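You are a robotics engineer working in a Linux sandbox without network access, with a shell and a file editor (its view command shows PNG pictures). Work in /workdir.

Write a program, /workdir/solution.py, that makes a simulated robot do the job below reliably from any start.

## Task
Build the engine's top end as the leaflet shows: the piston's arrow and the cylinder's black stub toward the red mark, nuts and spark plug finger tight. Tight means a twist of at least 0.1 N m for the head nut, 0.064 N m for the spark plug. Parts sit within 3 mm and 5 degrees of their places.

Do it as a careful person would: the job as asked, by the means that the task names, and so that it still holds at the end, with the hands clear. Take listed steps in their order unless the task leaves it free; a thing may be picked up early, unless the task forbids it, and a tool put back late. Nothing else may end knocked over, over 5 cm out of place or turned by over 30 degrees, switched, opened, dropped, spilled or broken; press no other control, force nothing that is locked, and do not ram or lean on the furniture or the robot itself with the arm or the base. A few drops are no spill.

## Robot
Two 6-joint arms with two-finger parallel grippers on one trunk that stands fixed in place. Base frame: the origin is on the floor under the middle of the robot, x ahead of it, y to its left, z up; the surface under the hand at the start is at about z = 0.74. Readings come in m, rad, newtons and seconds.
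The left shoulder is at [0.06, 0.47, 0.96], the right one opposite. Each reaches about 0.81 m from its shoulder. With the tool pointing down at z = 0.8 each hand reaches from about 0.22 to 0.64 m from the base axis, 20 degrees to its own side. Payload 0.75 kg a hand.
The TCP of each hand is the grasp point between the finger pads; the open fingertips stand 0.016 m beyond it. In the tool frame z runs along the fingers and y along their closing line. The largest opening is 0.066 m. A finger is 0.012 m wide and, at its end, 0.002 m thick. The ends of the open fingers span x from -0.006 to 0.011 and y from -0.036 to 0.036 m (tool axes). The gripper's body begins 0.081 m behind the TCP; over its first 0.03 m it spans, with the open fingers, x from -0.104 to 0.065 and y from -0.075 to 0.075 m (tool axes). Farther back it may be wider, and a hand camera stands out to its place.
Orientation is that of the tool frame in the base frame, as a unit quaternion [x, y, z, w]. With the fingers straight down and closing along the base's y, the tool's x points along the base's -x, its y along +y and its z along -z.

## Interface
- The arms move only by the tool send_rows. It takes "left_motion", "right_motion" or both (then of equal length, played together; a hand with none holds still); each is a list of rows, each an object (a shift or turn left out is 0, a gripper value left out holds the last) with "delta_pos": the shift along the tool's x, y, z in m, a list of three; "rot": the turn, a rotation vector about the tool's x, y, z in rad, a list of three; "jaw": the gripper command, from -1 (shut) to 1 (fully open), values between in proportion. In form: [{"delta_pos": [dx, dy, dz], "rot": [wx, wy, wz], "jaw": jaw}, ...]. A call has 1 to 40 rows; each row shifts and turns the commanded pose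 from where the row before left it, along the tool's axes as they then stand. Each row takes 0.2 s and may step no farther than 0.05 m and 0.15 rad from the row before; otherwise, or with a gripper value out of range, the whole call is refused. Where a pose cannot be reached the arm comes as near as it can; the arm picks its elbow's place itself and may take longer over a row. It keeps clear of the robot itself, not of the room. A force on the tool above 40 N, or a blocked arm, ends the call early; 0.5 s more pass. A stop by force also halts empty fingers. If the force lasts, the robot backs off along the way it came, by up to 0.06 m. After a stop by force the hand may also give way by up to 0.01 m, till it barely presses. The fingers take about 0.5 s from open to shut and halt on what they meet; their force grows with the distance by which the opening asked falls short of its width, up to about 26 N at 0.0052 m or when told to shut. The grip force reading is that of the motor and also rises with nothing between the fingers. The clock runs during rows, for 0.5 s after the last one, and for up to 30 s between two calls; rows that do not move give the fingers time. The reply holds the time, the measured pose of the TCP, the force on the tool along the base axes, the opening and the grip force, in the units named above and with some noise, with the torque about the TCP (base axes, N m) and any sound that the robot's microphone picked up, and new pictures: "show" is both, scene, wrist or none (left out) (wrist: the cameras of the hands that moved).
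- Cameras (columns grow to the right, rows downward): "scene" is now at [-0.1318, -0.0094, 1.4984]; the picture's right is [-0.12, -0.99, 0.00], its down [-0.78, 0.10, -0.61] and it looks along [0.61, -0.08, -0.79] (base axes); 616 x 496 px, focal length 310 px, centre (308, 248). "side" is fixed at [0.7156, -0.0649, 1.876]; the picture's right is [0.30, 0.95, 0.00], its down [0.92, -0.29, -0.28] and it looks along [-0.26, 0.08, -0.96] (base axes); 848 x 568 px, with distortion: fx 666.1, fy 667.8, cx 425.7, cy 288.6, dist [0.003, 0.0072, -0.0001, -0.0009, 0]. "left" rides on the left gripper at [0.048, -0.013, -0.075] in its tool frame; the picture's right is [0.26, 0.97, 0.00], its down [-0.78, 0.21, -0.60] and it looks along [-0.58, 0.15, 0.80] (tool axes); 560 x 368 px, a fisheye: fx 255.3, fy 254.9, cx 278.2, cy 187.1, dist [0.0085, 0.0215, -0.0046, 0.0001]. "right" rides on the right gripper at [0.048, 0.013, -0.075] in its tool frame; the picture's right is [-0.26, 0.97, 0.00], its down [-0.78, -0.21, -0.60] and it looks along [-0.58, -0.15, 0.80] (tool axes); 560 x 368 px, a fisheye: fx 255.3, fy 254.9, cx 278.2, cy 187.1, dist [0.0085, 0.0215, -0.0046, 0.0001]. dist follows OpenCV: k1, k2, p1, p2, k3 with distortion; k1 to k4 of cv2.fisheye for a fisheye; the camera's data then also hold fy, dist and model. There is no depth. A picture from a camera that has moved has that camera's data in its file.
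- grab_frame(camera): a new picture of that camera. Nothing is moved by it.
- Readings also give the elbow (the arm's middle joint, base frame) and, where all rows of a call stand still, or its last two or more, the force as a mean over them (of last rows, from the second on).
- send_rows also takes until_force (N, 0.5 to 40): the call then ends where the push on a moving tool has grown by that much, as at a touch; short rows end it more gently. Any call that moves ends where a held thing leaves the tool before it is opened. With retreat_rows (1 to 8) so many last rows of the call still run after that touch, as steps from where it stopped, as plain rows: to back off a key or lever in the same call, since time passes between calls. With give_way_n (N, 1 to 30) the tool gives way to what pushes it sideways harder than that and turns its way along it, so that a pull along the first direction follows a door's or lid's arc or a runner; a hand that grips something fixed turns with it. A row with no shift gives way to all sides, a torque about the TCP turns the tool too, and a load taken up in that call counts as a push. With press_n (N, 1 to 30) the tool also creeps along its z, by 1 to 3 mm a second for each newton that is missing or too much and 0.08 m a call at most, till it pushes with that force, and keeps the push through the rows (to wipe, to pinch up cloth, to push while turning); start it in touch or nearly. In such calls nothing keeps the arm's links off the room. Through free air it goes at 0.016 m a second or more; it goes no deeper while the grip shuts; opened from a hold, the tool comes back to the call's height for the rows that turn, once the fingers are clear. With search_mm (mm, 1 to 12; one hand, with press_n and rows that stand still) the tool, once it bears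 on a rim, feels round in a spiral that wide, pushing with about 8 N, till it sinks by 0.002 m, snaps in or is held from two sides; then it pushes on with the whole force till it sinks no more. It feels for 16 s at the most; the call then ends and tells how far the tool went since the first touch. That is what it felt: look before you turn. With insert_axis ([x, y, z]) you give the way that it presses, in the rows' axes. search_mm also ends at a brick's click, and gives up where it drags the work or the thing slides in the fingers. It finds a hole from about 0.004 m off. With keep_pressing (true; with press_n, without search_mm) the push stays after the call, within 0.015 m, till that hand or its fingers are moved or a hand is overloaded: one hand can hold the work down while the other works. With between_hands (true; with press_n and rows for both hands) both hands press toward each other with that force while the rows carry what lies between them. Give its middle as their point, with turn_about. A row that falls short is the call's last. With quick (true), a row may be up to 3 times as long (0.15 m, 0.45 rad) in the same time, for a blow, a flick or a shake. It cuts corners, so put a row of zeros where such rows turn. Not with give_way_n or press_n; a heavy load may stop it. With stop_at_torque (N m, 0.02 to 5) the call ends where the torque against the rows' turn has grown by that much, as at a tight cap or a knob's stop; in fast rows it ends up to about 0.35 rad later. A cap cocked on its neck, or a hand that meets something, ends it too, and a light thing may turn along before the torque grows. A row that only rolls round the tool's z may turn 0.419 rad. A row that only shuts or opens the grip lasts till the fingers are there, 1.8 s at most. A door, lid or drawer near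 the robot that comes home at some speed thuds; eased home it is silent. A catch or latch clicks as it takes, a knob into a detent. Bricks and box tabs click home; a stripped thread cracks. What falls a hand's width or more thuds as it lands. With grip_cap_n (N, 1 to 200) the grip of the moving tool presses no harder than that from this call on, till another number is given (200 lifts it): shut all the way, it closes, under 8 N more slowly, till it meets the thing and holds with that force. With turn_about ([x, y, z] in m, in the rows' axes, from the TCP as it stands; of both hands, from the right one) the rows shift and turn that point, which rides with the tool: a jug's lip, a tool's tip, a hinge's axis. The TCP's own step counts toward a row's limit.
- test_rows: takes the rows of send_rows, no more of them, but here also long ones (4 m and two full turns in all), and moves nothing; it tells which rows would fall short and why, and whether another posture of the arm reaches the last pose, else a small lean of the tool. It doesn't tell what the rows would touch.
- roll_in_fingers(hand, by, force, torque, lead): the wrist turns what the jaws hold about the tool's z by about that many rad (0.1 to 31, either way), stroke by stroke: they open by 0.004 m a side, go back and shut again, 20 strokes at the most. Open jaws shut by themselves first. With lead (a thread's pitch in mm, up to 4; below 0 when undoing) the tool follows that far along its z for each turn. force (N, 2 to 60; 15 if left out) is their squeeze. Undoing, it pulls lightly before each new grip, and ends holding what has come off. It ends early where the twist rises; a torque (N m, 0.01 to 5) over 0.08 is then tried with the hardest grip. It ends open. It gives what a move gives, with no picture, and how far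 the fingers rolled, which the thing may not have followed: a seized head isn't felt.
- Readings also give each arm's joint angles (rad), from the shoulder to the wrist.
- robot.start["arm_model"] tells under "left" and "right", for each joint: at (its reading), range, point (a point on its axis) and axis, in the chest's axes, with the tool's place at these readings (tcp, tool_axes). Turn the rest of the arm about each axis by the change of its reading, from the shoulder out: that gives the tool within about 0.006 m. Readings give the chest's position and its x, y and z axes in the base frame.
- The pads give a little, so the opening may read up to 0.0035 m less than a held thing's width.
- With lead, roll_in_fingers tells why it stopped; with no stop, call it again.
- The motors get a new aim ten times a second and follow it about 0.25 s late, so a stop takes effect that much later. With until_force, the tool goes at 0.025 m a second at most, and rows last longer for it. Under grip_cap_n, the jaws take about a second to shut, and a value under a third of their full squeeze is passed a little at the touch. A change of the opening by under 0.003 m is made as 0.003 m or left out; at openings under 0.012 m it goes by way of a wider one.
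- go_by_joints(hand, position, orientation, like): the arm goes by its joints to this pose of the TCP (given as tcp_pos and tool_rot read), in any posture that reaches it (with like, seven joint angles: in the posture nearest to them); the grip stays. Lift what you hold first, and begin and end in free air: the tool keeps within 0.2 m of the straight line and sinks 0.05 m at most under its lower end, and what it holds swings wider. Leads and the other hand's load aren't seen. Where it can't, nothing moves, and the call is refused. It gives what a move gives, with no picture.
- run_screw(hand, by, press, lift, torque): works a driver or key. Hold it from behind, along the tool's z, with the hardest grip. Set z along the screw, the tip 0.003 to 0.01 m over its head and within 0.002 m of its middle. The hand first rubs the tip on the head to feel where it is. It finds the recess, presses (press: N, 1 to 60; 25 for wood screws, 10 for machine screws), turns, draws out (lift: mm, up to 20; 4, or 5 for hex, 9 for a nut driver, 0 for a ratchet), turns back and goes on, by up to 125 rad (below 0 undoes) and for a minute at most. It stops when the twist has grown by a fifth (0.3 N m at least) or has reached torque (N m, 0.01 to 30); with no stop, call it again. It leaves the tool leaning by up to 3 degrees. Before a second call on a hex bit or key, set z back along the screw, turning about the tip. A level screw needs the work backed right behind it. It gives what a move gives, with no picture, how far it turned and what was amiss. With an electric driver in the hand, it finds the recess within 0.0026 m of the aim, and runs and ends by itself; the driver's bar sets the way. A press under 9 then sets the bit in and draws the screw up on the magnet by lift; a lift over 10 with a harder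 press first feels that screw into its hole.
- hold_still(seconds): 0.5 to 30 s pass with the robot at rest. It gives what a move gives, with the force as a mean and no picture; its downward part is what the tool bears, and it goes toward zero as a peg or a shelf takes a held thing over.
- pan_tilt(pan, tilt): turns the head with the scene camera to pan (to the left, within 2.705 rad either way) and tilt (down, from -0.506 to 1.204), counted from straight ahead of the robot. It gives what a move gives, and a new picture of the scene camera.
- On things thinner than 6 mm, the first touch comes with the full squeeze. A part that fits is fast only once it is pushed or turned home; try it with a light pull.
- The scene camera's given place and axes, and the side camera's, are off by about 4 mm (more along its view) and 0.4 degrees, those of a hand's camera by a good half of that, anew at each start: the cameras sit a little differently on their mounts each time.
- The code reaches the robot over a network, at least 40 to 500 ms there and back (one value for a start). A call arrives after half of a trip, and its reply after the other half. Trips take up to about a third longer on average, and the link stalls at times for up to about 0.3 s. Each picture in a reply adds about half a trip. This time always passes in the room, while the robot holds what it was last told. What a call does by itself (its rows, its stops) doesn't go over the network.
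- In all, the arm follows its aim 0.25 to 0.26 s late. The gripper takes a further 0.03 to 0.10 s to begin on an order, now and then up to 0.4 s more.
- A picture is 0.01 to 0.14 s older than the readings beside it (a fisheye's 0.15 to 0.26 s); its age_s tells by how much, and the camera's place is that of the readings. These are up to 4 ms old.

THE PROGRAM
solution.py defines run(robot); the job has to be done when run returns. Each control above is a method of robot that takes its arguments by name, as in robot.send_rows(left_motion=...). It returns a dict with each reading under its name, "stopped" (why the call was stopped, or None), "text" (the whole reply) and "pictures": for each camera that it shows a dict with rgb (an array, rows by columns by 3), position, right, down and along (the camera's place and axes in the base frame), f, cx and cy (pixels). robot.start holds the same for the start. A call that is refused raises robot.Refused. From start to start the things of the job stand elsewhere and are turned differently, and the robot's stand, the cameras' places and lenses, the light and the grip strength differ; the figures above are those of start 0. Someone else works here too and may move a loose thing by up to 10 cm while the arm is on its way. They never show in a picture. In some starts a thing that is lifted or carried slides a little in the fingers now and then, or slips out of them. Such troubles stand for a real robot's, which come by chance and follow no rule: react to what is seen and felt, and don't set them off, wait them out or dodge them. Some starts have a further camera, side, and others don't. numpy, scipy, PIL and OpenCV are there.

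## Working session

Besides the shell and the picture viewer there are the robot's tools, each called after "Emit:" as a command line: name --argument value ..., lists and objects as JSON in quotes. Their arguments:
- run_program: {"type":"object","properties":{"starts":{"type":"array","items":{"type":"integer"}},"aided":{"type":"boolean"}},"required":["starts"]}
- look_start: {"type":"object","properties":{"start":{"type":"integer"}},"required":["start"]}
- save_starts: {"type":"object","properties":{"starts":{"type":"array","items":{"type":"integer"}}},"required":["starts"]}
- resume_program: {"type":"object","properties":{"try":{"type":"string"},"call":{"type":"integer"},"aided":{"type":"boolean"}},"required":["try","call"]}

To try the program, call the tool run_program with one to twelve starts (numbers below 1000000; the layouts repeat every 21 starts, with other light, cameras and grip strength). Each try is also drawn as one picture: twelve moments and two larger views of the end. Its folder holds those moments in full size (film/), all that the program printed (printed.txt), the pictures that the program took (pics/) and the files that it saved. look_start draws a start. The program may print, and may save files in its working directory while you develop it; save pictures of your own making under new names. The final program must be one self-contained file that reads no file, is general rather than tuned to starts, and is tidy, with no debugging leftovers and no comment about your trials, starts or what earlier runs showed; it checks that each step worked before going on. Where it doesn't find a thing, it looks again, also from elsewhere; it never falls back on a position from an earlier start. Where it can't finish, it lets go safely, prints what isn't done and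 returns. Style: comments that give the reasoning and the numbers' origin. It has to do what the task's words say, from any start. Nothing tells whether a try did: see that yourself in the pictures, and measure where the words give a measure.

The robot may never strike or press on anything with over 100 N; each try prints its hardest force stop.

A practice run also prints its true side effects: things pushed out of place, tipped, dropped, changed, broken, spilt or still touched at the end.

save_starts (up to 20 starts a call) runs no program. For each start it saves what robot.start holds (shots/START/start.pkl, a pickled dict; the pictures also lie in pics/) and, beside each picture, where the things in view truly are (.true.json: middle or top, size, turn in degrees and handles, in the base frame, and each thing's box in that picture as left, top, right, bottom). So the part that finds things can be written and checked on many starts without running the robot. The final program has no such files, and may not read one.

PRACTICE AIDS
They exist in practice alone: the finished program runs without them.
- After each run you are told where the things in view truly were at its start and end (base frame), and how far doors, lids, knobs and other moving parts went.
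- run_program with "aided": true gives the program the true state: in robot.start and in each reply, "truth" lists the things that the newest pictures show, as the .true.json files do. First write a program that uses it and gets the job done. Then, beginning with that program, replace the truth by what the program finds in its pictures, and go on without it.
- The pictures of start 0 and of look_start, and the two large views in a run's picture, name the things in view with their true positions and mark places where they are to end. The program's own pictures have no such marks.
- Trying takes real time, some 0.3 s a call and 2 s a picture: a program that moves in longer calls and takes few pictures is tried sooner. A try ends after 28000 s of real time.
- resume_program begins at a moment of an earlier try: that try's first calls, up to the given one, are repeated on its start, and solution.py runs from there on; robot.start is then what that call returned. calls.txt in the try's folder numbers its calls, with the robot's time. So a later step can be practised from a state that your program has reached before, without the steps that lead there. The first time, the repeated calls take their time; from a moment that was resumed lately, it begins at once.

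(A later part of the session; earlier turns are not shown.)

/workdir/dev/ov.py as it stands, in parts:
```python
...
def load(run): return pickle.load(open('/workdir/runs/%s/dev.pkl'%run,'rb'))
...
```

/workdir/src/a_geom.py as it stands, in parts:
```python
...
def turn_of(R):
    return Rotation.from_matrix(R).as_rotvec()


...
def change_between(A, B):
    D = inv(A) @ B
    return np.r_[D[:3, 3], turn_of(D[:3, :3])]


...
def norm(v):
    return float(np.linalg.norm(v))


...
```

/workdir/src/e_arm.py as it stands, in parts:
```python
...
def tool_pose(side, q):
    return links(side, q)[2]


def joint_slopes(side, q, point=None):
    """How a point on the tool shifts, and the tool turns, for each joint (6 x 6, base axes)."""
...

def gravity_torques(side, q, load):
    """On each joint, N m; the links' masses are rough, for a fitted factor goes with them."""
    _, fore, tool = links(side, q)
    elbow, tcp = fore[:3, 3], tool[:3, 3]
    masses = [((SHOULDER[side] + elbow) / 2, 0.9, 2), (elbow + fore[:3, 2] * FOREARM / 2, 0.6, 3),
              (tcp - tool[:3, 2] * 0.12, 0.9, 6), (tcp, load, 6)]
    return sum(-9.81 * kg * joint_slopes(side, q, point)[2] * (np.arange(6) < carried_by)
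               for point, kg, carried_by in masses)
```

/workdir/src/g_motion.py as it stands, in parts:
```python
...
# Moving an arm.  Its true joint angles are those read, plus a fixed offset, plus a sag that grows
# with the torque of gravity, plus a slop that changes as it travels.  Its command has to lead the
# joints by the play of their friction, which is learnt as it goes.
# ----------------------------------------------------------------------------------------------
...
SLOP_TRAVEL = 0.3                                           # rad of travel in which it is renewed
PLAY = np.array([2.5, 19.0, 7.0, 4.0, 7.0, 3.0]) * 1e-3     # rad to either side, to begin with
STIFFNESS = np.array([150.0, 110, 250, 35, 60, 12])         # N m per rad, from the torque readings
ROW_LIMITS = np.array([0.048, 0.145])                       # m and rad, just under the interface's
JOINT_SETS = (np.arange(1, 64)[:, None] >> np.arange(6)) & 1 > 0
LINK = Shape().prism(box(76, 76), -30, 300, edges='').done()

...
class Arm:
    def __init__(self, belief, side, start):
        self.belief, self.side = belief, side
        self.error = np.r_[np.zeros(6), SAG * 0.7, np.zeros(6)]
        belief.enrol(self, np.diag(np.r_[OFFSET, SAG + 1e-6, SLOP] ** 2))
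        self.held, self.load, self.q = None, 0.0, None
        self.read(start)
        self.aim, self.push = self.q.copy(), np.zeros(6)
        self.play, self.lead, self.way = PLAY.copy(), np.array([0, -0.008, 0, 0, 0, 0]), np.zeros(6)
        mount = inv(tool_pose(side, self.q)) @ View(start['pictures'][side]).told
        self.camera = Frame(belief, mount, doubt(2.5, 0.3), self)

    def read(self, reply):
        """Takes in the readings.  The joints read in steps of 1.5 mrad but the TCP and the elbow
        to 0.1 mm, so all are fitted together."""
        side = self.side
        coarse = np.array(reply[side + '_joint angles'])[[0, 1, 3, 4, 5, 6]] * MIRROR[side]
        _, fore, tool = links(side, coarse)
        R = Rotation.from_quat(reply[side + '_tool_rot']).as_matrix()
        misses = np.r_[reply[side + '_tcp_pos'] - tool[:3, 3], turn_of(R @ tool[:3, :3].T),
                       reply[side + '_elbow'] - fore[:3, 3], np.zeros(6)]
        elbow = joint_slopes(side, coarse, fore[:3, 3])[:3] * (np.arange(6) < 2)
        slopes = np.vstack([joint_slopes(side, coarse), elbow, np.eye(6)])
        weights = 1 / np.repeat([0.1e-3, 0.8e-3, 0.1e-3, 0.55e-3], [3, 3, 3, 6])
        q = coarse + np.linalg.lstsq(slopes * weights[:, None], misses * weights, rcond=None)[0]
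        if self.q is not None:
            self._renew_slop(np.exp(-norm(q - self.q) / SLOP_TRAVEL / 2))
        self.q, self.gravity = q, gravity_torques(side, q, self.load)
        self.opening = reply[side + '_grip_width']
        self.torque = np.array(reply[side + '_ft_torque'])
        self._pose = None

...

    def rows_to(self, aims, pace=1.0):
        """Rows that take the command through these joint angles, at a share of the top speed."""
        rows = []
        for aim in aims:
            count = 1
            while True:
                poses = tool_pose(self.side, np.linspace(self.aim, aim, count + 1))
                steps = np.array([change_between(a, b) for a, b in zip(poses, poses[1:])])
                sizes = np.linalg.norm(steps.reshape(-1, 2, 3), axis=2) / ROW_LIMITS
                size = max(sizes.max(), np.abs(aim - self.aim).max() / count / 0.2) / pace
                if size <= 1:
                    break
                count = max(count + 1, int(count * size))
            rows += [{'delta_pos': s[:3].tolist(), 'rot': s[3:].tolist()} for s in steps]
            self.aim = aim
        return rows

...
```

View /workdir/runs/006_start13/film.png

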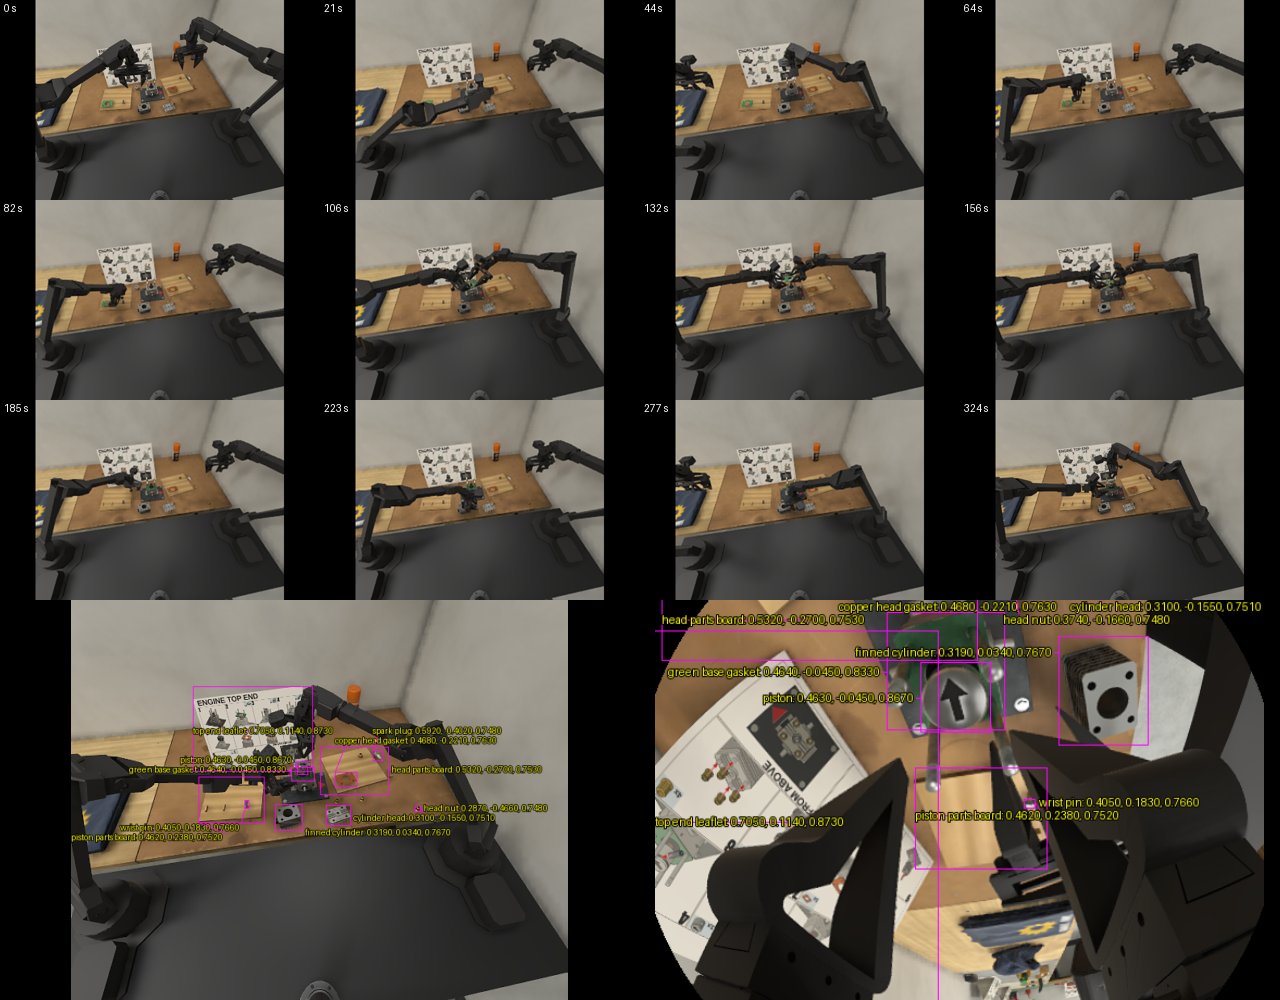

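```bash
cd /workdir; cat runs/006_start13/notes.txt | cut -c1-200 | sed -n 1,200p
```

```text
   3    5   fit 003_scene engine 0.78 n176 s0.4  [0.2 -0.5 0.6 0.0 -0.2 -0.1]
   3    5 engine [ 0.456 -0.044  0.74 ] -89.9
   5   10   fit 005_left engine 0.74 n425 s1.1  [6.2 -0.5 -9.6 0.0 0.1 -1.6]
   7   14   fit 007_left engine 0.68 n525 s1.2  [1.2 2.7 3.6 0.5 -0.7 0.1]
   9   22   fit 009_left engine 0.71 n550 s1.1  [-0.3 -0.5 -1.6 -0.0 -0.1 -0.1]
  11   28   fit 011_left engine 0.71 n555 s1.9  [-0.2 -0.1 1.0 -0.1 0.2 0.0]
  12   31 cal left [-0.358 -0.764 -0.233  0.862  1.309 -2.24 ] [0.    1.02  2.809 3.546 2.475 0.   ] [ 0.457 -0.045  0.74 ]
  14   35   fit 014_right engine 0.68 n422 s2.3  [-2.4 13.5 -3.8 1.4 0.6 -4.2]
  16   39   fit 016_right engine 0.69 n547 s1.9  [-1.7 1.3 -0.0 0.5 0.3 -0.3]
  18   44   fit 018_right engine 0.69 n454 s1.3  [1.3 -0.2 0.1 -0.2 -0.3 -0.1]
  20   53   fit 020_right engine 0.60 n549 s2.3  [0.6 -0.8 -2.4 -0.5 0.0 0.0]
  21   57 cal right [-0.689 -0.361 -0.425  1.176  2.632 -4.794] [0.    0.036 3.86  4.09  1.325 0.   ] [ 0.456 -0.046  0.74 ]
  23   60   fit 023_left base gasket 0.81 n243 s3.2  [2.2 -4.9 2.3 0.7 0.0 0.0]
  25   65   fit 025_left base gasket 0.82 n197 s2.2  [1.2 -1.0 -1.4 -0.3 -0.5 -0.1]
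  25   65 fetch base gasket direct inf [np.float64(0.24745378391972578), np.float64(inf)] TRUE [-349.  -46.   23.] yaw -95.0 tilt 0 est-true [-3.6 -1.7  1.4]
  28   68   fit 028_left base gasket 0.84 n197 s1.0  [0.1 -0.3 -0.4 -0.1 -0.1 0.0]
  31   72   fit 031_left base gasket 0.86 n233 s1.0  [0.4 0.0 -0.1 -0.0 0.0 0.0]
  39   79   settle left 7 calls True [0.1 -0.6 0.6 0.2 -0.2 0.1]
  41   82 grip base gasket left width 0.0572 off [-0.1 1.2 -0.4 -0.3 -0.5 -0.3]
  44   86   fit 044_left base gasket 0.85 n247 s0.2  [0.0 0.2 -0.1 -0.0 0.0 -0.5]
  44   86 hand over 1.113 [ 0.36 -0.04  0.98] at[ 3.  0. -2.] az0 p55
  46   95   fit 046_left base gasket 0.61 n250 s1.1  [1.5 -0.0 -0.0 -0.1 0.8 -0.2]
  50  102   fit 050_right base gasket 0.72 n197 s2.8  [-0.8 -0.2 -0.5 -0.3 -0.8 -0.0]
  53  106   fit 053_right base gasket 0.65 n242 s1.9  [-0.4 -0.3 0.4 -0.1 -0.3 0.1]
  56  110   settle right 2 calls True [-0.6 0.1 -0.3 -0.1 0.0 -0.0]
  58  112 grip base gasket right width 0.0572 off [1.5 0.3 1.2 0.1 0.2 0.3]
  63  122   fit 063_right engine 0.60 n335 s2.1  [-1.1 0.3 0.9 0.3 0.0 0.0]
  63  122   fit 063_left engine 0.69 n502 s1.8  [1.4 -0.5 0.8 -0.1 0.0 -0.2]
  63  122   fit 063_left hand right 0.68 n137 s1.4  [-0.0 -0.3 -0.2 0.1 -0.0 0.3]
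  63  122   fit 063_right base gasket 0.76 n276 s0.4  [-0.7 0.0 0.2 -0.1 -0.1 0.2]
  63  122   fit 063_left base gasket 0.93 n39 s0.4  [-0.0 0.0 0.1 -0.0 -0.0 -0.0]
  73  132   settle right 7 calls False [-0.8 -0.1 -0.3 -0.5 0.1 -1.0]
  74  133   fit 074_right engine 0.59 n404 s1.9  [-0.2 0.2 -0.1 0.2 0.0 -0.3]
  74  133   fit 074_left engine 0.63 n453 s1.1  [0.1 0.0 -0.0 -0.0 0.2 0.0]
  74  133   fit 074_left hand right 0.72 n112 s0.7  [-0.0 -0.0 -0.1 0.0 0.0 0.1]
  74  133   fit 074_right base gasket 0.70 n275 s0.3  [0.1 -0.1 -0.0 0.0 0.0 0.0]
  74  133   fit 074_left base gasket 0.75 n167 s0.7  [0.0 -0.0 -0.0 0.0 -0.1 0.0]
  74  133 align [-0.4 0.8 -0.7 0.2 0.6 -0.9] sd [0.3 0.2 0.1 0.1 0.1 0.3] TRUE [ -1.   5. 176.] yaw 89.0 tilt 1 est-true [-6.3 -1.9  0.5]
  81  141   settle right 7 calls False [-0.2 0.3 1.8 0.1 -0.7 -1.1]
  82  142   fit 082_right engine 0.60 n395 s1.7  [-0.2 0.1 0.4 0.2 0.0 -0.2]
  82  142   fit 082_left engine 0.65 n473 s1.2  [-0.1 -0.1 -0.0 -0.1 0.2 0.1]
  82  142   fit 082_left hand right 0.71 n111 s1.1  [-0.0 -0.1 -0.0 0.1 0.1 0.2]
  82  142   fit 082_right base gasket 0.77 n276 s0.3  [-0.0 0.0 -0.0 0.0 0.1 -0.0]
  82  142   fit 082_left base gasket 0.78 n166 s0.5  [-0.0 0.0 -0.1 0.0 -0.1 0.0]
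  82  142 align [0.2 0.3 1.5 -0.6 -0.1 -1.1] sd [0.3 0.2 0.1 0.1 0.1 0.2] TRUE [ -2.   6. 179.] yaw 89.0 tilt 1 est-true [-6.8 -1.4 -0.3]
  83  143 sink F 0 [-0.5 0.2 81.0 -0.5 0.0 0.4]
  84  145 sink F 0 [0.5 -0.3 78.7 -0.4 -0.3 0.2]
  85  146 sink F 0 [0.6 -0.1 75.7 -0.7 -0.2 0.2]
  86  147 sink F 0 [0.1 -0.4 72.2 -0.4 -0.1 0.2]
  87  148 sink F 0 [0.8 -0.4 69.9 -0.4 -0.3 0.2]
  88  149 sink F 0 [0.6 -0.6 67.6 -0.3 -0.3 0.2]
  89  150 sink F 0 [0.7 -0.3 65.6 -0.4 -0.3 0.2]
  90  151 sink F 0 [0.7 -0.3 64.3 -0.3 -0.3 0.2]
  91  152 sink F 1.25 [-0.4 -0.1 56.8 -0.2 0.1 0.2]
  92  153 sink F 0.625 [0.9 -0.0 51.2 -0.5 0.1 0.2]
  93  154 sink F 0.3125 [-0.3 -0.4 45.0 -0.4 0.2 0.4]
  94  155 sink F 0.1562 [0.3 -0.7 42.5 -0.4 -0.2 0.2]
  95  156 sink F 0.07812 [0.9 -0.7 40.1 -0.6 -0.2 0.2]
  96  158 sink F 0.03906 [0.5 -0.6 35.6 -0.3 -0.1 0.1]
  97  159 sink F 0.01953 [0.8 -0.4 32.4 -0.3 -0.3 0.1]
  98  160 sink F 0.009766 [1.0 -0.6 29.2 -0.3 -0.3 0.1]
  99  161 sink F 0.004883 [0.7 -0.6 26.9 -0.3 -0.4 0.1]
 100  162 sink F 0.002441 [0.9 -0.4 23.5 -0.3 -0.4 0.1]
 101  163 sink F 0.001221 [0.9 -0.7 19.7 -0.3 -0.4 0.1]
 102  164 sink F 0.0006104 [0.7 -0.6 14.6 -0.2 -0.4 0.0]
 103  165 sink F 0.0003052 [0.8 -0.6 10.2 -0.2 -0.4 0.0]
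 104  166 sink F 0.0001526 [0.2 -0.5 9.1 -0.1 -0.1 -0.0]
 105  167 sink F 7.629e-05 [0.2 -0.5 9.1 -0.1 -0.1 -0.1]
 106  168 sink F 1.25 [0.3 -0.6 9.1 -0.1 -0.1 -0.1]
 107  169 sink F 2.5 [0.2 -0.6 8.9 0.2 -0.1 -0.3]
 108  170 sink F 3.75 [0.2 -0.7 8.8 0.4 -0.1 -0.4]
 109  170   fit 109_right engine 0.54 n700 s1.3  [-0.3 -0.2 0.4 -0.1 -0.1 -0.0]
 109  170   fit 109_left engine 0.58 n392 s1.0  [-0.1 0.2 0.0 -0.1 0.1 0.0]
 109  170   fit 109_left hand right 0.74 n124 s1.7  [0.1 -0.2 -0.4 -0.1 0.0 0.0]
 109  170   fit 109_right base gasket 0.57 n210 s0.9  [-0.0 -0.0 0.0 0.0 0.1 0.0]
 109  170   fit 109_left base gasket 0.82 n117 s0.8  [0.2 0.1 -0.0 -0.0 0.1 0.0]
 109  170 sunk 0.0088 [-0.2 -0.8 8.5 0.3 0.0 -0.4] TRUE [ -1.   7. 101.] yaw 90.0 tilt 0 est-true [-6.2 -1.4  0.1]
 113  176   fit 113_right engine 0.67 n462 s1.1  [-0.3 0.1 -0.0 -0.0 -0.0 -0.1]
 113  176   fit 113_left engine 0.64 n411 s0.9  [0.0 -0.1 0.1 0.0 0.1 0.1]
 113  176   fit 113_left hand right 0.73 n95 s1.0  [0.1 0.0 -0.2 0.1 -0.0 0.1]
 113  176   fit 113_right base gasket 0.75 n152 s1.2  [0.1 -0.8 0.3 -0.1 0.4 -0.4]
 113  176   fit 113_left base gasket 0.75 n140 s0.5  [-0.1 -0.0 -0.0 0.1 -0.1 0.0]
 113  176 placed [0.1 -0.7 0.3 -0.1 0.3 -0.3] TRUE [-1.  7. 93.] yaw 90.0 tilt 0 est-true [-6.2 -1.2 -0.1]
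 116  186   fit 116_left piston 0.68 n203 s3.1  [-2.3 4.9 0.4 -0.1 -0.4 -0.2]
 118  191   fit 118_left piston 0.58 n165 s1.6  [0.5 1.0 -0.1 0.2 0.3 -0.2]
 118  191 fetch piston direct inf [np.float64(0.3472692776882077), np.float64(inf)] TRUE [-117.   78.   17.] yaw 78.0 tilt 0 est-true [-4.1 -0.4  0.7]
 118  191 relay left 2.417 at[-1. -2. 21.] az-120 p30 [ 0.288 -0.06   0.74 ] 15
 122  199   fit 122_left piston 0.69 n198 s0.7  [-0.0 0.3 -0.5 0.1 -0.1 -0.0]
 125  203   fit 125_left piston 0.68 n246 s0.8  [-0.1 0.3 0.0 0.1 -0.1 0.0]
 133  210   settle left 7 calls True [1.0 -0.0 0.2 0.3 0.4 -0.2]
 135  213 grip piston left width 0.0346 off [-1.1 1.4 0.3 -0.2 0.5 0.1]
 139  224   fit 139_left piston 0.65 n279 s0.4  [-0.4 -0.3 -0.2 0.3 0.3 -0.4]
 144  230 put at [0.5 -2.1 -0.1 -0.6 -0.0 0.1]
 150  244   fit 150_right piston 0.57 n216 s0.7  [0.4 1.4 0.5 0.2 0.0 0.4]
 152  250   fit 152_right hand right 0.63 n236 s1.5 BAD [-0.0 0.0 0.2 -0.0 0.0 0.0]
 152  250   fit 152_right piston 0.54 n159 s0.6  [-0.2 -0.1 -0.4 -0.0 -0.0 -0.2]
 152  250 fetch piston direct 1.715 [np.float64(0.32030266861934215), np.float64(0.22852813331157945)] TRUE [  15. -164.   18.] yaw 16.0 tilt 0 est-true [-5.7  0.9  0. ]
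 155  261   fit 155_right hand right 0.61 n235 s1.2 BAD [-0.0 0.0 0.1 -0.1 -0.0 -0.1]
 155  261   fit 155_right piston 0.60 n182 s0.6  [0.3 -0.2 -0.2 0.0 0.0 0.0]
 157  263   fit 157_right hand right 0.59 n235 s1.0 BAD [-0.1 0.0 0.1 -0.1 -0.0 -0.0]
 157  263   fit 157_right piston 0.58 n220 s1.1  [-0.3 0.3 -0.2 0.2 0.2 0.0]
 165  272   settle right 7 calls False [0.5 1.6 1.2 0.1 -0.1 0.1]
 167  275 grip piston right width 0.0346 off [-0.4 -0.7 -0.4 -0.4 -0.1 -0.0]
 172  291   fit 172_right engine 0.49 n217 s1.2  [-0.3 -0.1 0.4 -0.0 -0.0 -0.2]
 172  291   fit 172_left engine 0.70 n405 s2.1  [-0.7 2.0 0.1 0.3 0.1 0.4]
 172  291   fit 172_left hand right 0.68 n98 s1.5  [0.5 0.4 0.1 0.1 -0.1 0.0]
 172  291   fit 172_right piston 0.64 n249 s0.4  [-0.0 -0.3 0.5 -0.3 -0.3 -0.2]
 172  291   fit 172_left piston 0.73 n104 s1.2  [-0.0 0.2 -0.3 -0.0 -0.1 0.1]
 182  303   settle right 7 calls True [-0.1 -0.3 -0.7 0.8 -0.3 0.5]
 183  304   fit 183_right engine 0.40 n316 s2.2 BAD [0.7 -0.4 0.3 -0.2 -0.3 -0.1]
 183  304   fit 183_left engine 0.65 n415 s1.4  [-0.2 0.1 0.1 0.0 -0.0 0.2]
 183  304   fit 183_left hand right 0.63 n153 s1.4  [-0.5 -0.2 0.3 0.1 -0.1 0.0]
 183  304   fit 183_right piston 0.67 n249 s0.6  [0.0 -0.0 0.0 0.1 -0.1 -0.0]
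 183  304   fit 183_left piston 0.64 n83 s2.0  [0.1 0.4 -0.5 0.0 -0.1 0.1]
 183  304 align [-0.0 0.3 -0.7 0.4 0.8 0.4] sd [0.4 0.3 0.2 0.2 0.2 0.4] TRUE [ -1.   6. 154.] yaw -89.0 tilt 1 est-true [-5.5 -1.1  0.1]
 184  306 sink F 0 [-1.3 0.7 24.1 0.2 0.3 -0.1]
 185  307 sink F 0 [-5.8 2.4 22.2 0.7 1.0 -0.2]
 186  308 sink F 0 [-2.3 1.8 22.9 0.8 0.8 0.0]
 187  310 sink F 1.25 [-2.1 1.9 22.6 0.6 0.6 -0.3]
 188  311 sink F 2.5 [-2.2 1.8 22.5 0.6 0.7 -0.3]
 189  312 sink F 3.75 [-1.9 2.0 22.3 0.5 0.6 -0.3]
 190  313 sink F 5 [-2.3 4.3 19.6 0.9 0.6 -0.4]
 191  314 sink F 2.5 [-1.9 3.9 19.7 0.8 0.7 -0.4]
 192  315 sink F 3.75 [-1.9 3.8 19.1 0.8 0.7 -0.4]
 193  316 sink F 5 [-1.9 3.4 17.6 0.7 0.6 -0.3]
 194  317   fit 194_right engine 0.40 n309 s1.8 BAD [-0.1 0.1 -0.3 -0.1 -0.2 -0.2]
 194  317   fit 194_left engine 0.67 n384 s1.1  [0.1 -0.1 -0.0 -0.1 -0.0 0.1]
 194  317   fit 194_left hand right 0.59 n156 s2.0 BAD [-0.3 0.4 -0.5 0.1 -0.0 0.1]
 194  317   fit 194_right piston 0.21 n247 s2.5 BAD [-0.5 -0.2 0.0 -0.1 0.0 -0.0]
 194  317   fit 194_left piston 0.38 n77 s3.4 BAD [-0.0 -1.4 0.4 -0.2 -0.0 -0.0]
 194  317 sunk 0.01756 [-1.9 3.4 17.4 0.7 0.6 -0.3] TRUE [ -2.   8. 149.] yaw -90.0 tilt 4 est-true [-4.4 -0.2 -5.4]
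 198  323   fit 198_right engine 0.47 n315 s1.6  [0.3 0.2 0.0 0.1 -0.2 -0.2]
 198  323   fit 198_left engine 0.65 n384 s1.1  [0.0 -0.0 0.1 -0.0 -0.0 0.1]
 198  323   fit 198_left hand right 0.72 n140 s1.0  [0.0 -0.1 0.2 0.0 0.0 0.2]
 198  323   fit 198_right piston 0.47 n177 s5.0  [3.6 -0.6 -0.1 0.2 0.8 -1.0]
 198  323   fit 198_left piston 0.44 n96 s4.8 BAD [-0.9 1.2 0.1 0.6 0.2 -0.6]
 198  323 placed [3.2 -0.6 -0.2 0.2 0.8 -1.0] TRUE [ -1.   6. 127.] yaw -90.0 tilt 12 est-true [-6.2 -4.4 -1.1]
 198  323 END cpu 16.16
```

```bash
cd /workdir; cat > dev/t1.py <<'E'
exec(open('/workdir/dev/ov.py').read().split("if __name__")[0])
import sys
for run in ('009_start0',):
    D=load(run); last=None
    for s in D['sends']:
        if s['side']!='right' or not s.get('tag'): continue
        if s['tag'][:2] in ('G4','G7','G2','G3'): continue
        A=tool_pose('right',s['aim']); Q=tool_pose('right',s['q'])
        print(s['call'],s['tag'][:3],np.round((Q[:3,3]-A[:3,3])*1e3,1),np.round(turn_of(Q[:3,:3]@A[:3,:3].T)*1e3,0),np.round((s['aim']-s['q'])*1e3,1))
E
python dev/t1.py; sed -n 1,12p runs/009_start0/calls.txt | cut -c1-300
```

```text
5 G1  [-0.7 -2.1  2.2] [ 1. -1. -4.] [ 1.5  8.9 -6.4  1.3 -1.3 -3. ]
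6 G1  [-0.6 -1.4  2.5] [ 0. -1. -3.] [ 0.5  6.7 -1.9  1.6 -4.1 -3.3]
7 G1  [-0.6 -1.4  2.2] [ 0. -0. -3.] [ 0.5  6.4 -2.5  1.5 -3.6 -3.6]
8 G1  [-0.9 -2.   2.1] [ 1. -0. -4.] [ 1.   8.8 -6.7  1.1 -1.3 -3.3]
9 G1  [-1.4 -2.   2. ] [ 0. -1. -3.] [ 0.2  9.9 -8.8  1.8 -0.5 -3.4]
10 G1  [-0.6 -1.2  2.3] [ 1. -1. -3.] [ 0.2  6.4 -2.6  1.8 -2.5 -3.4]
11 G1  [-0.7 -1.7  2.9] [-1. -0. -3.] [ 0.5  7.3 -1.5  2.6 -6.2 -3.7]
12 G1  [-0.5 -1.1  2.9] [-0. -1. -4.] [-0.2  6.   0.1  3.  -5.5 -5.3]
13 G1  [-1.6 -1.9  2.8] [-1.  0. -4.] [-0.6  9.8 -6.1  2.8 -4.4 -5.4]
14 G1  [-1.3 -1.6  2.5] [-0. -1. -4.] [-0.6  9.  -5.9  3.  -2.6 -5.4]
15 G1  [-1.3 -1.5  2.7] [ 0. -0. -4.] [-0.6  8.8 -5.3  2.6 -3.1 -5.3]
16 G1  [-1.  -0.8  3. ] [-0. -1. -3.] [-1.2  6.   0.3  3.2 -6.2 -5.6]
48 G5  [-1.6 -1.8 -0.4] [-1. -1. -3.] [ -1.    9.1 -16.3   3.8   7.5  -5.2]
50 G5  [-1.3 -1.7  0.1] [-1. -0. -4.] [ -0.5   7.8 -12.1   3.2   3.9  -5. ]
52 G5  [-1.2 -1.2 -0.1] [-1. -0. -3.] [ -0.8   6.3 -10.7   2.8   4.3  -4.6]
54 G5  [-2.1 -1.4 -0.9] [-1. -0. -3.] [ -1.8   9.  -17.5   3.2   8.4  -5.5]
56 G5  [-2.3 -1.4 -0.7] [-1. -1. -2.] [ -2.    9.4 -17.6   3.3   7.8  -5. ]
58 G5  [-1.6 -1.2 -0. ] [-1. -0. -3.] [ -1.4   7.1 -11.5   2.8   3.9  -4.7]
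60 G5  [-1.6 -1.3 -0.9] [-1. -1. -3.] [ -1.2   7.3 -15.    2.9   7.6  -4.7]
62 G5  [-1.6 -0.9  0.2] [-0. -1. -2.] [ -1.7   7.  -10.9   2.7   4.3  -4.8]
64 G6  [-2.5 -1.8 -0.7] [-1. -1. -2.] [ -2.   11.4 -21.2   3.4  10.   -5. ]
66 G6  [-2.  -2.7  0. ] [-2. -0. -3.] [ -0.1  12.  -19.2   3.    6.2  -3.5]
68 G6  [-0.8 -1.4 -0.4] [-1. -1. -3.] [ -0.2   5.9 -10.8   3.    4.9  -3.5]
70 G6  [-0.2 -0.5 -1.1] [-1. -1. -4.] [-0.5  1.5 -6.3  3.3  4.8 -5.2]
72 G6  [-2.4 -1.5 -2.6] [-1. -0. -3.] [ -2.2   8.8 -22.9   3.7  13.5  -6.5]
74 G6  [-2.1 -0.6 -3.5] [ 0.  0. -3.] [ -2.7   5.8 -21.2   2.5  15.4  -6.6]
76 G6  [-2.6 -1.5 -0.2] [-0. -0. -3.] [ -2.5  11.2 -18.9   3.3   7.9  -6.5]
78 G6  [-2.1 -0.9 -0.1] [ 0. -0. -3.] [ -2.4   8.2 -13.7   2.9   5.8  -6.5]
135 G8  [-2.3 -1.7 -8.6] [-13.  12.  -3.] [ -1.5  -4.5 -16.6   2.6   3.6  -5.7]
136 G8  [-2.3 -1.7 -9.7] [-12.  12.  -3.] [ -1.5  -4.6 -20.2   2.6   8.1  -5.7]
137 G8  [-2.7 -1.9 -9. ] [-13.  12.  -3.] [ -2.   -2.8 -20.9   3.1   6.3  -5.9]
138 G8  [ -1.5  -1.4 -10. ] [-13.  12.  -4.] [ -1.2  -7.8 -15.8   3.2   6.3  -5.7]
139 G8  [ -0.9  -1.4 -10.1] [-13.  11.  -3.] [ -0.2  -9.2 -13.9   2.6   6.   -4. ]
140 G8  [-1.6 -2.1 -7.3] [-13.  12.  -3.] [ -0.3  -4.5 -12.1   2.6  -0.8  -4. ]
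141 G8  [-1.6 -1.4 -7.9] [-14.  11.  -3.] [-1.3 -7.  -9.9  3.6 -0.9 -5.2]
142 G8  [-1.9 -2.  -7.8] [-13.  12.  -3.] [ -0.7  -4.2 -14.3   2.8   1.2  -4.9]
1 2.5 s send_rows
2 5.1 s send_rows
3 6.7 s send_rows
4 8.1 s send_rows
5 9.5 s send_rows
6 10.9 s send_rows
7 12.3 s send_rows
8 13.7 s send_rows
9 15.0 s send_rows
10 16.4 s send_rows
11 17.8 s send_rows
12 19.2 s send_rows
```

```bash
cd /workdir; cat > dev/t1.py <<'E'
exec(open('/workdir/dev/ov.py').read().split("if __name__")[0])
for run in ('006_start13','006_start0','006_start8','006_start2'):
    D=load(run)
    for side in ('left','right'):
        S=[s for s in D['sends'] if s['side']==side and not np.any(s['push'])]
        rows=[]
        for a,b in zip(S,S[1:]):
            dq=a['q']-a['q0']
            if a['rows']>=2: rows.append((a['call'],np.sign(dq)*(np.abs(dq)>0.01),a['aim']-a['q'],gravity_torques(side,a['q'],0),a['play']))
        c,s,l,g,p=map(np.array,zip(*rows))
        out=[]
        for j in range(6):
            m=s[:,j]!=0
            A=np.c_[np.ones(m.sum()),s[m,j]]
            x=np.linalg.lstsq(A,l[m,j],rcond=None)[0]; r=l[m,j]-A@x
            out.append('%5.1f±%4.1f(%3.1f)'%(x[0]*1e3,x[1]*1e3,np.median(np.abs(r))*1.5e3))
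        print(run,side,len(c),' '.join(out))
        if run=='006_start13' and side=='right':
            for k in range(len(c)):
                if s[k,1] and s[k,2]: print('   ',c[k],s[k].astype(int),np.round(l[k]*1e3),np.round(g[k,1:5],1))
E
python dev/t1.py
```

```text
006_start13 left 35  -1.7± 0.1(5.6)  -1.8±14.7(6.2)  -3.0± 5.6(8.3)  10.7± 6.4(10.4)  -0.7± 3.5(5.4)  -8.4± 6.5(10.5)
006_start13 right 54  -0.3± 2.9(2.7) -12.7±16.6(9.0)   6.2± 6.5(10.7)   2.3± 5.5(4.6)  -4.7± 3.4(8.7)  -1.2± 2.7(5.5)
    2 [-1 -1  1 -1 -1 -1] [  5. -14.  17. -17. -16.  14.] [2.7 3.7 0.  0.2]
    13 [ 1  1 -1  1  1 -1] [  0.  14. -17.   7.   7.  -8.] [6.1 3.6 0.  0.1]
    15 [-1  1 -1  1  1 -1] [ -1.   9. -12.   3.   6.  -8.] [ 8.4  3.5 -0.3 -0. ]
    17 [ 1 -1 -1 -1 -1 -1] [  2. -34.   4.  -5. -11.  -6.] [8.2 3.7 0.2 0.2]
    19 [ 1  1 -1 -1  1  1] [  2. -15.  29.   5. -16.   8.] [ 8.9  3.5  0.4 -0. ]
    21 [-1 -1  1  1 -1 -1] [-11.  -9.  -4.   4.   3. -13.] [2.6 3.7 0.  0.2]
    48 [ 1  1 -1  1  1 -1] [  3.  12. -14.   7.   5.   1.] [ 6.6  3.4 -0.5 -0.1]
    51 [ 1  1  1  1 -1 -1] [ 3. 10.  9. 17. -2. -7.] [ 6.8  3.4 -0.5 -0.1]
    54 [ 1  1 -1  0 -1 -1] [ 4.  4. -0.  9. -6. -7.] [ 6.9  3.4 -0.5 -0.1]
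    61 [-1  1 -1  1 -1  1] [ -1.   8.  -1.   9. -12.  -0.] [ 7.4  3.5 -0.4 -0. ]
    83 [ 0  1 -1  0  1 -1] [-4.  6. -7.  3.  6.  2.] [ 7.4  3.4 -0.4 -0.1]
    112 [-1 -1  1 -1  1  0] [ -4. -35.  15.   4.   1.  -4.] [ 7.2  3.1 -0.4 -0.2]
    114 [-1 -1  1 -1  1  1] [ -6. -13.   4. -14.   7.   8.] [2.7 3.7 0.  0.2]
    149 [ 1  1 -1 -1  1 -1] [  1.  10. -14.   6.   6. -14.] [ 7.4  2.9  0.1 -0.1]
    151 [ 1  1 -1  0  1  1] [ 3.  2. -4.  5.  3.  5.] [ 8.2  3.3  0.1 -0.1]
    154 [-1 -1  1  1 -1 -1] [-1.  4. 10.  9. -7. -1.] [ 7.5  3.1 -0.1 -0.1]
    156 [ 0  1  1  0 -1  0] [ 6.  4. 11.  8. -4.  7.] [ 7.6  2.9 -0.1 -0.1]
    169 [ 0 -1 -1  0  1  0] [ -4. -34.  -6.   7.   5.  -1.] [ 7.5  3.1 -0.1 -0.1]
    170 [-1  1 -1  0  1  1] [ -4. -12.  23.   5. -23.   0.] [ 8.6  3.6 -0.1  0.1]
    174 [ 0 -1  1  0 -1  0] [ -4. -55.  24.   1. -19.  -1.] [ 8.6  3.6 -0.1  0.1]
    184 [ 0  1 -1  0  1  1] [ 3. -4.  8. -2. -6.  1.] [ 8.5  3.7 -0.1  0.1]
    186 [ 0 -1  1  0  0  0] [ -5. -29.   6.  -0.   3.   1.] [ 8.5  3.7 -0.1  0.1]
    197 [-1 -1 -1  0  1  0] [ -5. -45.   8.   3.  -7.   2.] [ 8.4  3.7 -0.1  0.1]
006_start0 left 36   0.3± 0.7(5.0)  -1.5±15.1(8.2)  -1.1± 6.1(5.8)   6.8± 4.2(11.4)  -3.5± 4.7(7.9)  -3.8± 5.5(7.5)
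006_start0 right 50   2.3± 1.1(3.3)  -4.4±13.2(5.7)  -0.8± 5.6(2.7)   2.1± 6.0(6.2)  -2.8± 4.9(4.0)   0.7± 3.5(4.7)
006_start8 left 22  -2.0± 3.7(4.6)  -9.5±17.8(6.5)  -1.2± 9.9(6.5) -14.0± 6.8(12.4)   0.9± 3.3(5.6)   4.0± 6.5(9.6)
006_start8 right 24  -3.3± 3.1(2.6)  -7.6±12.2(9.9)  -0.8± 7.0(7.8)   4.5± 4.9(5.4)   1.2± 3.0(4.3)  -3.0± 4.2(6.9)
006_start2 left 24  -0.5± 1.2(4.4)  -6.5±15.7(6.5)  -3.2± 4.2(3.3)  12.3± 3.3(11.7)  -1.0± 2.6(2.8)  -5.9± 1.6(8.1)
006_start2 right 23   1.6± 2.4(2.7) -10.3±16.7(4.9)   3.3± 7.3(5.5)  -6.3± 6.3(7.0)  -2.9± 4.0(4.5)   2.8± 3.7(6.6)
```

```bash
cd /workdir; cp -r src dev/src_old; python - <<'E'
import re
p='src/g_motion.py'; s=open(p).read()
head=s[:s.index("# ----")]
s=s.replace('''# with the torque of gravity, plus a slop that changes as it travels.  Its command has to lead the
# joints by the play of their friction, which is learnt as it goes.''','''# with the torque of gravity, plus a slop that changes as it travels.  Friction holds each joint
# until its command is ahead by a certain play, so the command leads on the side that it moves to.''')
s=s.replace('''PLAY = np.array([2.5, 19.0, 7.0, 4.0, 7.0, 3.0]) * 1e-3     # rad to either side, to begin with
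''','''PLAY = np.array([2.0, 5.5, 6.5, 5.0, 4.0, 3.5]) * 1e-3      # rad to either side, and for the
PLAY_BY_LOAD = np.array([0, 1.7, 0, 0, 0, 0]) * 1e-3        # shoulder more for each N m it bears
''')
s=s.replace('''JOINT_SETS = (np.arange(1, 64)[:, None] >> np.arange(6)) & 1 > 0
''','''GENTLE = 0.12       # share of those limits at which the arm stops without overshooting
''')
s=s.replace('''        self.aim, self.push = self.q.copy(), np.zeros(6)
        self.play, self.lead, self.way = PLAY.copy(), np.array([0, -0.008, 0, 0, 0, 0]), np.zeros(6)
''','''        self.lead = np.array([0, -0.008, 0, 0, 0, 0])       # the arm rests a little below its command
        self.halt()
''')
s=s.replace("self.held, self.load, self.q = None, 0.0, None","self.held, self.q = None, None")
s=s.replace("gravity_torques(side, q, self.load)","gravity_torques(side, q)")
i=s.index("    def rows_to")
s=s[:i]+'''    def halt(self):
        """Takes note that the command now lies where the arm is."""
        self.aim, self.meant, self.way = self.q.copy(), self.true_q, np.zeros(6)

    def play(self, q):
        return PLAY + PLAY_BY_LOAD * np.abs(gravity_torques(self.side, q))

    def rows_to(self, aim, pace):
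        """Rows that take the command to these joint angles, at a share of the top speed."""
        count = 1
        while True:
            poses = tool_pose(self.side, np.linspace(self.aim, aim, count + 1))
            steps = np.array([change_between(a, b) for a, b in zip(poses, poses[1:])])
            sizes = np.linalg.norm(steps.reshape(-1, 2, 3), axis=2) / ROW_LIMITS
            size = max(sizes.max(), np.abs(aim - self.aim).max() / count / 0.2) / pace
            if size <= 1:
                self.aim = aim
                return [{'delta_pos': s[:3].tolist(), 'rot': s[3:].tolist()} for s in steps]
            count = max(count + 1, int(count * size))

    def rows_along(self, path, pace, force=np.zeros(3)):
        """Rows that take the true joints along a path, pressing with a force (N, base axes).

        Where joints turn round, a row of its own takes up most of their play first, so that all
        set out together.
        """
        rows, ahead = [], self.lead - self.bias
        ahead += joint_slopes(self.side, path[-1])[:3].T @ force / STIFFNESS
        for goal in path:
            way = np.where(np.abs(goal - self.meant) > 0.2e-3, np.sign(goal - self.meant), self.way)
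            play = self.play(goal)
            if (np.abs(way - self.way) * play).max() > 0.012:
                rows += self.rows_to(self.meant + ahead + (0.85 * way + 0.15 * self.way) * play,
                                     max(pace, 2 * GENTLE))
            rows += self.rows_to(goal + ahead + way * play, pace)
            self.meant, self.way = goal, way
        return rows
'''
open(p,'w').write(s)
p='src/e_arm.py'; s=open(p).read()
s=s.replace("def gravity_torques(side, q, load):","def gravity_torques(side, q):")
s=s.replace('''              (tcp - tool[:3, 2] * 0.12, 0.9, 6), (tcp, load, 6)]''','''              (tcp - tool[:3, 2] * 0.12, 0.9, 6)]''')
open(p,'w').write(s)
E
tail -12 runs/006_start0/notes.txt | cut -c1-160; tail -14 runs/006_start8/notes.txt | cut -c1-160
```

```text
    self.watch(carry(self.engine.T, np.array([(*stud, z) for stud in STUDS for z in (entry_mm - 10, entry_mm)]) * MM))
    ~~~~~~~~~~^^^^^^^^^^^^^^^^^^^^^^^^^^^^^^^^^^^^^^^^^^^^^^^^^^^^^^^^^^^^^^^^^^^^^^^^^^^^^^^^^^^^^^^^^^^^^^^^^^^^^^^^
  File "solution.py", line 1497, in watch
    self.travel(self.left, self.vantage(self.left, points, 0.15, slope=25 * DEG))
    ~~~~~~~~~~~^^^^^^^^^^^^^^^^^^^^^^^^^^^^^^^^^^^^^^^^^^^^^^^^^^^^^^^^^^^^^^^^^^
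  File "solution.py", line 1107, in travel
    way = self.route(arm, goal)
  File "solution.py", line 1092, in route
    raise Trouble('no clear way for the %s arm' % arm.side)
<run_path>.Trouble: no clear way for the left arm

 151  242 END cpu 13.59
    ~~~~~~~~~~^^^^^^^^^^^^^^^^^^^^^^^^^^^^^^^^^^^^^^^^^^^^^^^^^^^^^^^^^^^^^^^^^^^^^^
  File "solution.py", line 1445, in fetch
    self.inspect(thing, arm)
    ~~~~~~~~~~~~^^^^^^^^^^^^
  File "solution.py", line 1271, in inspect
    self.travel(arm, self.vantage(arm, points, 0.115 + thing.shape.radius, rays, slope * DEG))
    ~~~~~~~~~~~^^^^^^^^^^^^^^^^^^^^^^^^^^^^^^^^^^^^^^^^^^^^^^^^^^^^^^^^^^^^^^^^^^^^^^^^^^^^^^^
  File "solution.py", line 1107, in travel
    way = self.route(arm, goal)
  File "solution.py", line 1092, in route
    raise Trouble('no clear way for the %s arm' % arm.side)
<run_path>.Trouble: no clear way for the right arm

 108  185 END cpu 10.46
```

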